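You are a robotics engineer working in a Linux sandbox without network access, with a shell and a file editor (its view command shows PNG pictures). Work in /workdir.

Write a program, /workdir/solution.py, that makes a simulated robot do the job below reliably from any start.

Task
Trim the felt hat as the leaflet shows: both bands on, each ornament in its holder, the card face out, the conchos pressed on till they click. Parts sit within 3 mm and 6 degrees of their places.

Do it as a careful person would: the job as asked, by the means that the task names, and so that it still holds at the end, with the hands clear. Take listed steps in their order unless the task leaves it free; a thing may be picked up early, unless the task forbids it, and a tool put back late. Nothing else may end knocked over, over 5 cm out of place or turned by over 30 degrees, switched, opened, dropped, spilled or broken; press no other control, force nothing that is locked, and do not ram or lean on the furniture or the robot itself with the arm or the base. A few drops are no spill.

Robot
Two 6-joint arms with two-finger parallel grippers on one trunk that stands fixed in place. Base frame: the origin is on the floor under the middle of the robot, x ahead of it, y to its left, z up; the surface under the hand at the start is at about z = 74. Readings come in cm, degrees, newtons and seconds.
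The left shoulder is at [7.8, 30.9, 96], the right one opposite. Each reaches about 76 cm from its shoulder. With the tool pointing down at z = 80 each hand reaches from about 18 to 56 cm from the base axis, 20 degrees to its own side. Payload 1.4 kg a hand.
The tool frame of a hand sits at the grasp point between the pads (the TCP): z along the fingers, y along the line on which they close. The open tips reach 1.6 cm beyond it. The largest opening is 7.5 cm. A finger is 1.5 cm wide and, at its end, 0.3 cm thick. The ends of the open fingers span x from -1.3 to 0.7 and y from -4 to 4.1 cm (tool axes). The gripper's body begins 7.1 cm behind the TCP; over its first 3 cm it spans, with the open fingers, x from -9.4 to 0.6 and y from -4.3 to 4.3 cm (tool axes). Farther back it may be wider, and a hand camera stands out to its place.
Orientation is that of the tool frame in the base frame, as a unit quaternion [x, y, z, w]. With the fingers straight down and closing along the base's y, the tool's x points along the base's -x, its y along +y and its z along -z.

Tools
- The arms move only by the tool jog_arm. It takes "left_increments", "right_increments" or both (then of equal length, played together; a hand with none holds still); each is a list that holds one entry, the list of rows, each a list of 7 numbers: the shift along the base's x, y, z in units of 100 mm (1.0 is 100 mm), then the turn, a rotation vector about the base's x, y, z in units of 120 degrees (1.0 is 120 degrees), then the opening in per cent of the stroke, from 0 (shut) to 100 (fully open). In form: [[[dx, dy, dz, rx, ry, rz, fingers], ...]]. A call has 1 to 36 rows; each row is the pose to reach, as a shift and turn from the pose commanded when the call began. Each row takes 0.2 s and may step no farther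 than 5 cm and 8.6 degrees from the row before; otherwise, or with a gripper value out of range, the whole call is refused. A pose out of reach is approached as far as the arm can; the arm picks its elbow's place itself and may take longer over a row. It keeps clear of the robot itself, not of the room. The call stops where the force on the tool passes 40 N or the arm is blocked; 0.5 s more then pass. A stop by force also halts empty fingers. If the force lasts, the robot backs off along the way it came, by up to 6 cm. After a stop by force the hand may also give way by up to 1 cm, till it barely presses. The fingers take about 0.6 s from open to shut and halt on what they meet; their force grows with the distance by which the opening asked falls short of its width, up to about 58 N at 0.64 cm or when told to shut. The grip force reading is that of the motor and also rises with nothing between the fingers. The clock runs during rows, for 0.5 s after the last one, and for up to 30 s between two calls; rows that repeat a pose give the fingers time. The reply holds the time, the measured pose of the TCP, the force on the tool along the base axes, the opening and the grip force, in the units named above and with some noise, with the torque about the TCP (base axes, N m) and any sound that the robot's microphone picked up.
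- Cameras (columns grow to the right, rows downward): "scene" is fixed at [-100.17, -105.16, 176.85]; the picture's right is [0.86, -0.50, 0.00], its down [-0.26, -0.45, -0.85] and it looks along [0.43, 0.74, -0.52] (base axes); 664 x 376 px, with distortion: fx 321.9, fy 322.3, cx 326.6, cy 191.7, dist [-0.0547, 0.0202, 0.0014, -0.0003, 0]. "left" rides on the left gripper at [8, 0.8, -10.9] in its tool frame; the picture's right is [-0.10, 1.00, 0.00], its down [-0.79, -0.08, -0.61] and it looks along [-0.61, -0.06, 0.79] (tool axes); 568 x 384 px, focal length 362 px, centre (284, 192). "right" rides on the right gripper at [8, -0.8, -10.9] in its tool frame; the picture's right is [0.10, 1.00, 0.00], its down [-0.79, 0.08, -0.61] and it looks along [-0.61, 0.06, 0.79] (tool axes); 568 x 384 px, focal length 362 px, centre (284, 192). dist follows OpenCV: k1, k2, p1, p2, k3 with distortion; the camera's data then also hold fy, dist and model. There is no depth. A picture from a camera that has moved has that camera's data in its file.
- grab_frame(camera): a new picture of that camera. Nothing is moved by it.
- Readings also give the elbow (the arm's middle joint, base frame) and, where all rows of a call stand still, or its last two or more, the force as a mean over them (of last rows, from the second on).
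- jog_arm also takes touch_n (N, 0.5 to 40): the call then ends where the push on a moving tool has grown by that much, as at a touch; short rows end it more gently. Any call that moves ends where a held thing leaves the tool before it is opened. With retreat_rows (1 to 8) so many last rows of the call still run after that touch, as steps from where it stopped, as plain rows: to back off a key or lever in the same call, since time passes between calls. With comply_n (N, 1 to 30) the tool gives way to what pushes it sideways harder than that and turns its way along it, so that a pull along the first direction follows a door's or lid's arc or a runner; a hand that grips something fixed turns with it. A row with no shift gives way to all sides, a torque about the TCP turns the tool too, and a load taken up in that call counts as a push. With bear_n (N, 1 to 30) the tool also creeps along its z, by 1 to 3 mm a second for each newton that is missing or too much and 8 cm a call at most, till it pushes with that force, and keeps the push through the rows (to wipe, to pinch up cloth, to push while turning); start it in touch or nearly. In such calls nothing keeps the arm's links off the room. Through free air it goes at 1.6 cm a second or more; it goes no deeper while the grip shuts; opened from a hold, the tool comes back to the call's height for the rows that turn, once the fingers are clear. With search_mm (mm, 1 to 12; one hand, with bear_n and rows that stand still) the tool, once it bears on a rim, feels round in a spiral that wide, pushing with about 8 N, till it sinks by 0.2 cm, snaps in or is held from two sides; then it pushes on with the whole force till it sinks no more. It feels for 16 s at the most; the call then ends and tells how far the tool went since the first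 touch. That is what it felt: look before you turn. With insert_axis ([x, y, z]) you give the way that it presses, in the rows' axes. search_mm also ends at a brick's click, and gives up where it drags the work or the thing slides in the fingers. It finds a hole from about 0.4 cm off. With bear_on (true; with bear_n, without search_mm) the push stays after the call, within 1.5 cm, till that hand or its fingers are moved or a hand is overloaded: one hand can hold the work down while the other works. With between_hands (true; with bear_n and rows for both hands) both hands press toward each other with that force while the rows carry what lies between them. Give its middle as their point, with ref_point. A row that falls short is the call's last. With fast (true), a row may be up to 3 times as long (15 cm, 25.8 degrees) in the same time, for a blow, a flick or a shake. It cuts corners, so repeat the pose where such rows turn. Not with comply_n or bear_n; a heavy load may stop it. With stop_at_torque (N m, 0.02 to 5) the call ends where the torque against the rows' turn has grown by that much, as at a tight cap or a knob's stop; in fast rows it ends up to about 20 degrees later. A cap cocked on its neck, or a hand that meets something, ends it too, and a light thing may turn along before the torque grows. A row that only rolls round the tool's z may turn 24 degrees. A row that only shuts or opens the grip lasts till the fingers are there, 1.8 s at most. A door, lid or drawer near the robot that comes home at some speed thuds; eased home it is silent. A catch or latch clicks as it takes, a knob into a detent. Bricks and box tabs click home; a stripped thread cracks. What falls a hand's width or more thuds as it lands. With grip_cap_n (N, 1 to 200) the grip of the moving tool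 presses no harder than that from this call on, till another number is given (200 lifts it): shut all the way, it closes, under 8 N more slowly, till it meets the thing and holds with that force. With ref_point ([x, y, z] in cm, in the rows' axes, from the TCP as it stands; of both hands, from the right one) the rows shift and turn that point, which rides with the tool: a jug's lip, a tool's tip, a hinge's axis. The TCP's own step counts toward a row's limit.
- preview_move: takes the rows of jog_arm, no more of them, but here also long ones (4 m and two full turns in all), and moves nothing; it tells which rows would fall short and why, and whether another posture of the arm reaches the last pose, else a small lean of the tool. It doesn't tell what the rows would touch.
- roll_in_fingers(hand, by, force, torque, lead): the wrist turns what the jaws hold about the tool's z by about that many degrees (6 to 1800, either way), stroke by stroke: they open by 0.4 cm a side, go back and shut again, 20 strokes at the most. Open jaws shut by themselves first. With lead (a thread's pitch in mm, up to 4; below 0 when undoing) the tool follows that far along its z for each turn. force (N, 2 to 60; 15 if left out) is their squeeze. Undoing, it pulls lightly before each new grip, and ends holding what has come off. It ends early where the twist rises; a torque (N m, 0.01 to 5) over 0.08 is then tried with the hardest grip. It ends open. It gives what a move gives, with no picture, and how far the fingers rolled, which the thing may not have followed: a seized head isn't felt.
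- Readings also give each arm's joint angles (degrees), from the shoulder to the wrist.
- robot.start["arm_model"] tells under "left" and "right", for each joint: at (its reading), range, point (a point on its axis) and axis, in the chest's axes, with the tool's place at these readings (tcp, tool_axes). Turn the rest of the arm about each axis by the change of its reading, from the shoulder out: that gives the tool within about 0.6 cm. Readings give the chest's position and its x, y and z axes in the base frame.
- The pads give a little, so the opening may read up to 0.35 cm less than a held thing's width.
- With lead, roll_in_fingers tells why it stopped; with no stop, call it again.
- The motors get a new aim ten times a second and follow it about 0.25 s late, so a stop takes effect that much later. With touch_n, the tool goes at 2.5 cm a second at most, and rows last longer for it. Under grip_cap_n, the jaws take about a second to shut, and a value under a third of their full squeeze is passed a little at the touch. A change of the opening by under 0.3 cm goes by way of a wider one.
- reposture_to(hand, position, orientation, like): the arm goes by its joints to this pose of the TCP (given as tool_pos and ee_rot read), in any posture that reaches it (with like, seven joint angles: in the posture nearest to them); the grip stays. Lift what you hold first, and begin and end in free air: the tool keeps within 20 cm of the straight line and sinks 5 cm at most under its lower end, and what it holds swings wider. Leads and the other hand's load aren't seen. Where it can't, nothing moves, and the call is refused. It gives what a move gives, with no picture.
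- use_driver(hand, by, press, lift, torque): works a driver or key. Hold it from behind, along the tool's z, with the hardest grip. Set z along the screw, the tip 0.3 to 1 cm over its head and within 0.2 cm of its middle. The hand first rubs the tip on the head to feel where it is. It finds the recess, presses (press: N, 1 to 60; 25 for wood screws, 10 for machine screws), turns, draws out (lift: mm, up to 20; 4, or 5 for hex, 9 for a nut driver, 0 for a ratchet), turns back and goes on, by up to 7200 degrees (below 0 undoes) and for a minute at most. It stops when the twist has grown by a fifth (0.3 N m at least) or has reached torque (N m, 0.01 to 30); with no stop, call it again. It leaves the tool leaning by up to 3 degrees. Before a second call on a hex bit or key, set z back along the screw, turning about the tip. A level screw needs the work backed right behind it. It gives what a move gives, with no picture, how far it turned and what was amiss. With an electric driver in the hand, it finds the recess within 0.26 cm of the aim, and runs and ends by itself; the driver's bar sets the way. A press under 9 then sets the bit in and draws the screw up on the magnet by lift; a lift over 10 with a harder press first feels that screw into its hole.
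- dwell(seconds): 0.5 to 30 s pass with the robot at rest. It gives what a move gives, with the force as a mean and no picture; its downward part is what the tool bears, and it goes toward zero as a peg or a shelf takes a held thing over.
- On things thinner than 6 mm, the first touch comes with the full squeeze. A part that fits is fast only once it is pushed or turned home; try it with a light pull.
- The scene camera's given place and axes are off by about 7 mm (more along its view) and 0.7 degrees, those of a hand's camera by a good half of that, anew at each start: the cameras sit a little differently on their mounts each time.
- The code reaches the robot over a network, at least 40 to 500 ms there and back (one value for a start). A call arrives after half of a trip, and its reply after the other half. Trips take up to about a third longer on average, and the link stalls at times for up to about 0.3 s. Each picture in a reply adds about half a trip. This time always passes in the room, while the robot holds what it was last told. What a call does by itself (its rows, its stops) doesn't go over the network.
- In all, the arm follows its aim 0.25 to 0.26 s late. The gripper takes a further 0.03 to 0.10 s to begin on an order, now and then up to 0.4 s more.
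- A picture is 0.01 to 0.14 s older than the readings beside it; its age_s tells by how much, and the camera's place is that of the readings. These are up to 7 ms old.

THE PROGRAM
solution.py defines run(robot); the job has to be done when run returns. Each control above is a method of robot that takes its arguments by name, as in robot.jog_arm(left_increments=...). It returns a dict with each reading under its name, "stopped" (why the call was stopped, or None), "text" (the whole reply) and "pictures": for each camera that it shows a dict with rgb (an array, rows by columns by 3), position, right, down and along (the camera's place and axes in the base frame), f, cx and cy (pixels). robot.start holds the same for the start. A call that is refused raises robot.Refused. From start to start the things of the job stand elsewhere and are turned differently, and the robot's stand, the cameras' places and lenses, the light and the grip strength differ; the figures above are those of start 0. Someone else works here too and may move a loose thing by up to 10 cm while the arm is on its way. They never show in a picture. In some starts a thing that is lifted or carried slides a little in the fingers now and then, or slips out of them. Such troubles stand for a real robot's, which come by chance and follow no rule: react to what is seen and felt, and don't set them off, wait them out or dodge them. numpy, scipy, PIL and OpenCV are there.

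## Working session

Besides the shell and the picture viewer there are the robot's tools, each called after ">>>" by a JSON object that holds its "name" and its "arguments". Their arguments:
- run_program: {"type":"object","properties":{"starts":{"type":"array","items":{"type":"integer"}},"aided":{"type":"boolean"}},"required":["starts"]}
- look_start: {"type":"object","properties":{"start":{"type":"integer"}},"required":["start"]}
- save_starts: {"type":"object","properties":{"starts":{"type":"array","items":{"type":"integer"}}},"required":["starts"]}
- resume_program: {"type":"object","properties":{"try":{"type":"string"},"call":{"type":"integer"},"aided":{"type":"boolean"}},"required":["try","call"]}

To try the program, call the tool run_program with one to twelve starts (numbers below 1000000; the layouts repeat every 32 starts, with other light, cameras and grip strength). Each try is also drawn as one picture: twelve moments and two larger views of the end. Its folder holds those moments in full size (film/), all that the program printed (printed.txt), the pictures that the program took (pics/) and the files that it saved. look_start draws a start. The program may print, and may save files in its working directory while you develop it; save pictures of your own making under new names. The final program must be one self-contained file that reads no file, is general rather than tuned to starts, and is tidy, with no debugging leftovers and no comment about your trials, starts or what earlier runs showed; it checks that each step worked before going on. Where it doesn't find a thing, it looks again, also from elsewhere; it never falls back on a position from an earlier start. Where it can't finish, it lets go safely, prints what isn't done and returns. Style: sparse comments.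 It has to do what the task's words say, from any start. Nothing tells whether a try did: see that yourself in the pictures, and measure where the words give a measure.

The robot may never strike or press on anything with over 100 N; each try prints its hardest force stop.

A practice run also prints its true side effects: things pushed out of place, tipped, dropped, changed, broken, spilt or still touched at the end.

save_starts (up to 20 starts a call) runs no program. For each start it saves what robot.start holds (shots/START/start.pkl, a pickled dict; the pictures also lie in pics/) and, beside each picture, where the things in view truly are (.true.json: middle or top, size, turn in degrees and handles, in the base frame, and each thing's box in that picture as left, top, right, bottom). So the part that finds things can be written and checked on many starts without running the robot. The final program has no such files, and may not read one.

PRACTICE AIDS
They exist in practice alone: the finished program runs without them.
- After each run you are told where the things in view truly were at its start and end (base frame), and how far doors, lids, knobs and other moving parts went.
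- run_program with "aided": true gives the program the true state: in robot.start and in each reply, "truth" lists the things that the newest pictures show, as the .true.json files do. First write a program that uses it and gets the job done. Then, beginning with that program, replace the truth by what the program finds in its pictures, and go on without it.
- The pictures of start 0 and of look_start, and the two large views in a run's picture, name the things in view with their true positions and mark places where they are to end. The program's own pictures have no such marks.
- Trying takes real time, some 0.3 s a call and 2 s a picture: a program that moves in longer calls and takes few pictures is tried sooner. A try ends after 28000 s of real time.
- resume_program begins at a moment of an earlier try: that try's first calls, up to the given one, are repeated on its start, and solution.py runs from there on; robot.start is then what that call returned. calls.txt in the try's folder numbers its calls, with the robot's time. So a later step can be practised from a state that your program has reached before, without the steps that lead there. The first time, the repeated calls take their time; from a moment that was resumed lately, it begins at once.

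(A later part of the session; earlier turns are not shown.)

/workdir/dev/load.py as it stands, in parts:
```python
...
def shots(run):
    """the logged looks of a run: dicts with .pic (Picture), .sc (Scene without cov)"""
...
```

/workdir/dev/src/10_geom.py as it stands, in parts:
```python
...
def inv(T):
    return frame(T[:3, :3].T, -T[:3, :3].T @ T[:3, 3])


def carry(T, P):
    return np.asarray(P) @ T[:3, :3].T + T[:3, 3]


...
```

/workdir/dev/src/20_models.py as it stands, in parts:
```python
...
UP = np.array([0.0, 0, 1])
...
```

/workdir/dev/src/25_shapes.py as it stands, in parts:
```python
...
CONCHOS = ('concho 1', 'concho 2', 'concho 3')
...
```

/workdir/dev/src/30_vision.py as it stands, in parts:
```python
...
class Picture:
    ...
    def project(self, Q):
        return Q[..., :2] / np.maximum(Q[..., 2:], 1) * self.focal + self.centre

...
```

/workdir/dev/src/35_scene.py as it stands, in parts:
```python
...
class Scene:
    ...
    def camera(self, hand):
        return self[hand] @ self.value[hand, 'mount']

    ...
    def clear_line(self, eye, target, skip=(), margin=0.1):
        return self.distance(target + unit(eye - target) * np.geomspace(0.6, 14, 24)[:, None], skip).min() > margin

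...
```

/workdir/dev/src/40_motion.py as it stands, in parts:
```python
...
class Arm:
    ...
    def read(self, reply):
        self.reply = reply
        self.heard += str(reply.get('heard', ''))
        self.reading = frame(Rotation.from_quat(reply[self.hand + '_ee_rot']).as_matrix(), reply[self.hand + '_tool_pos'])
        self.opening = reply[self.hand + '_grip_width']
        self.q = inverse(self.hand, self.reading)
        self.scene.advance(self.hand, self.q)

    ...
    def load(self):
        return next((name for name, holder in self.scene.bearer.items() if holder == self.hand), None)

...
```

View /workdir/tmp/a.png

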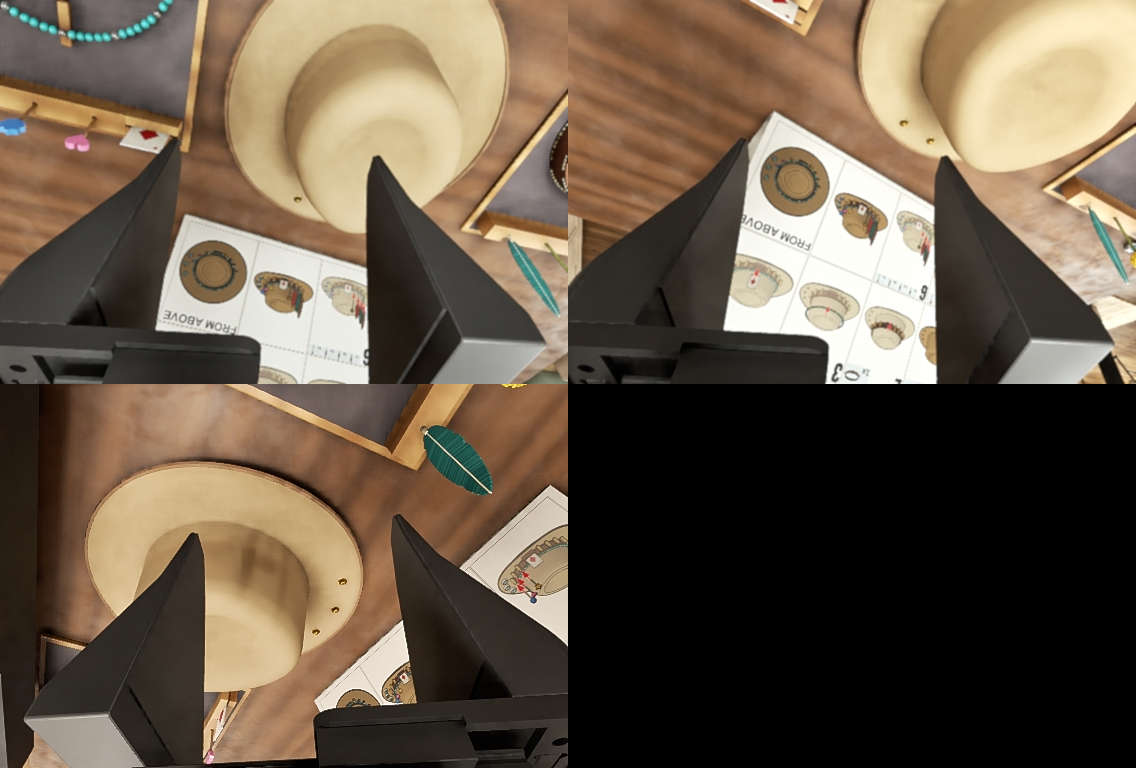

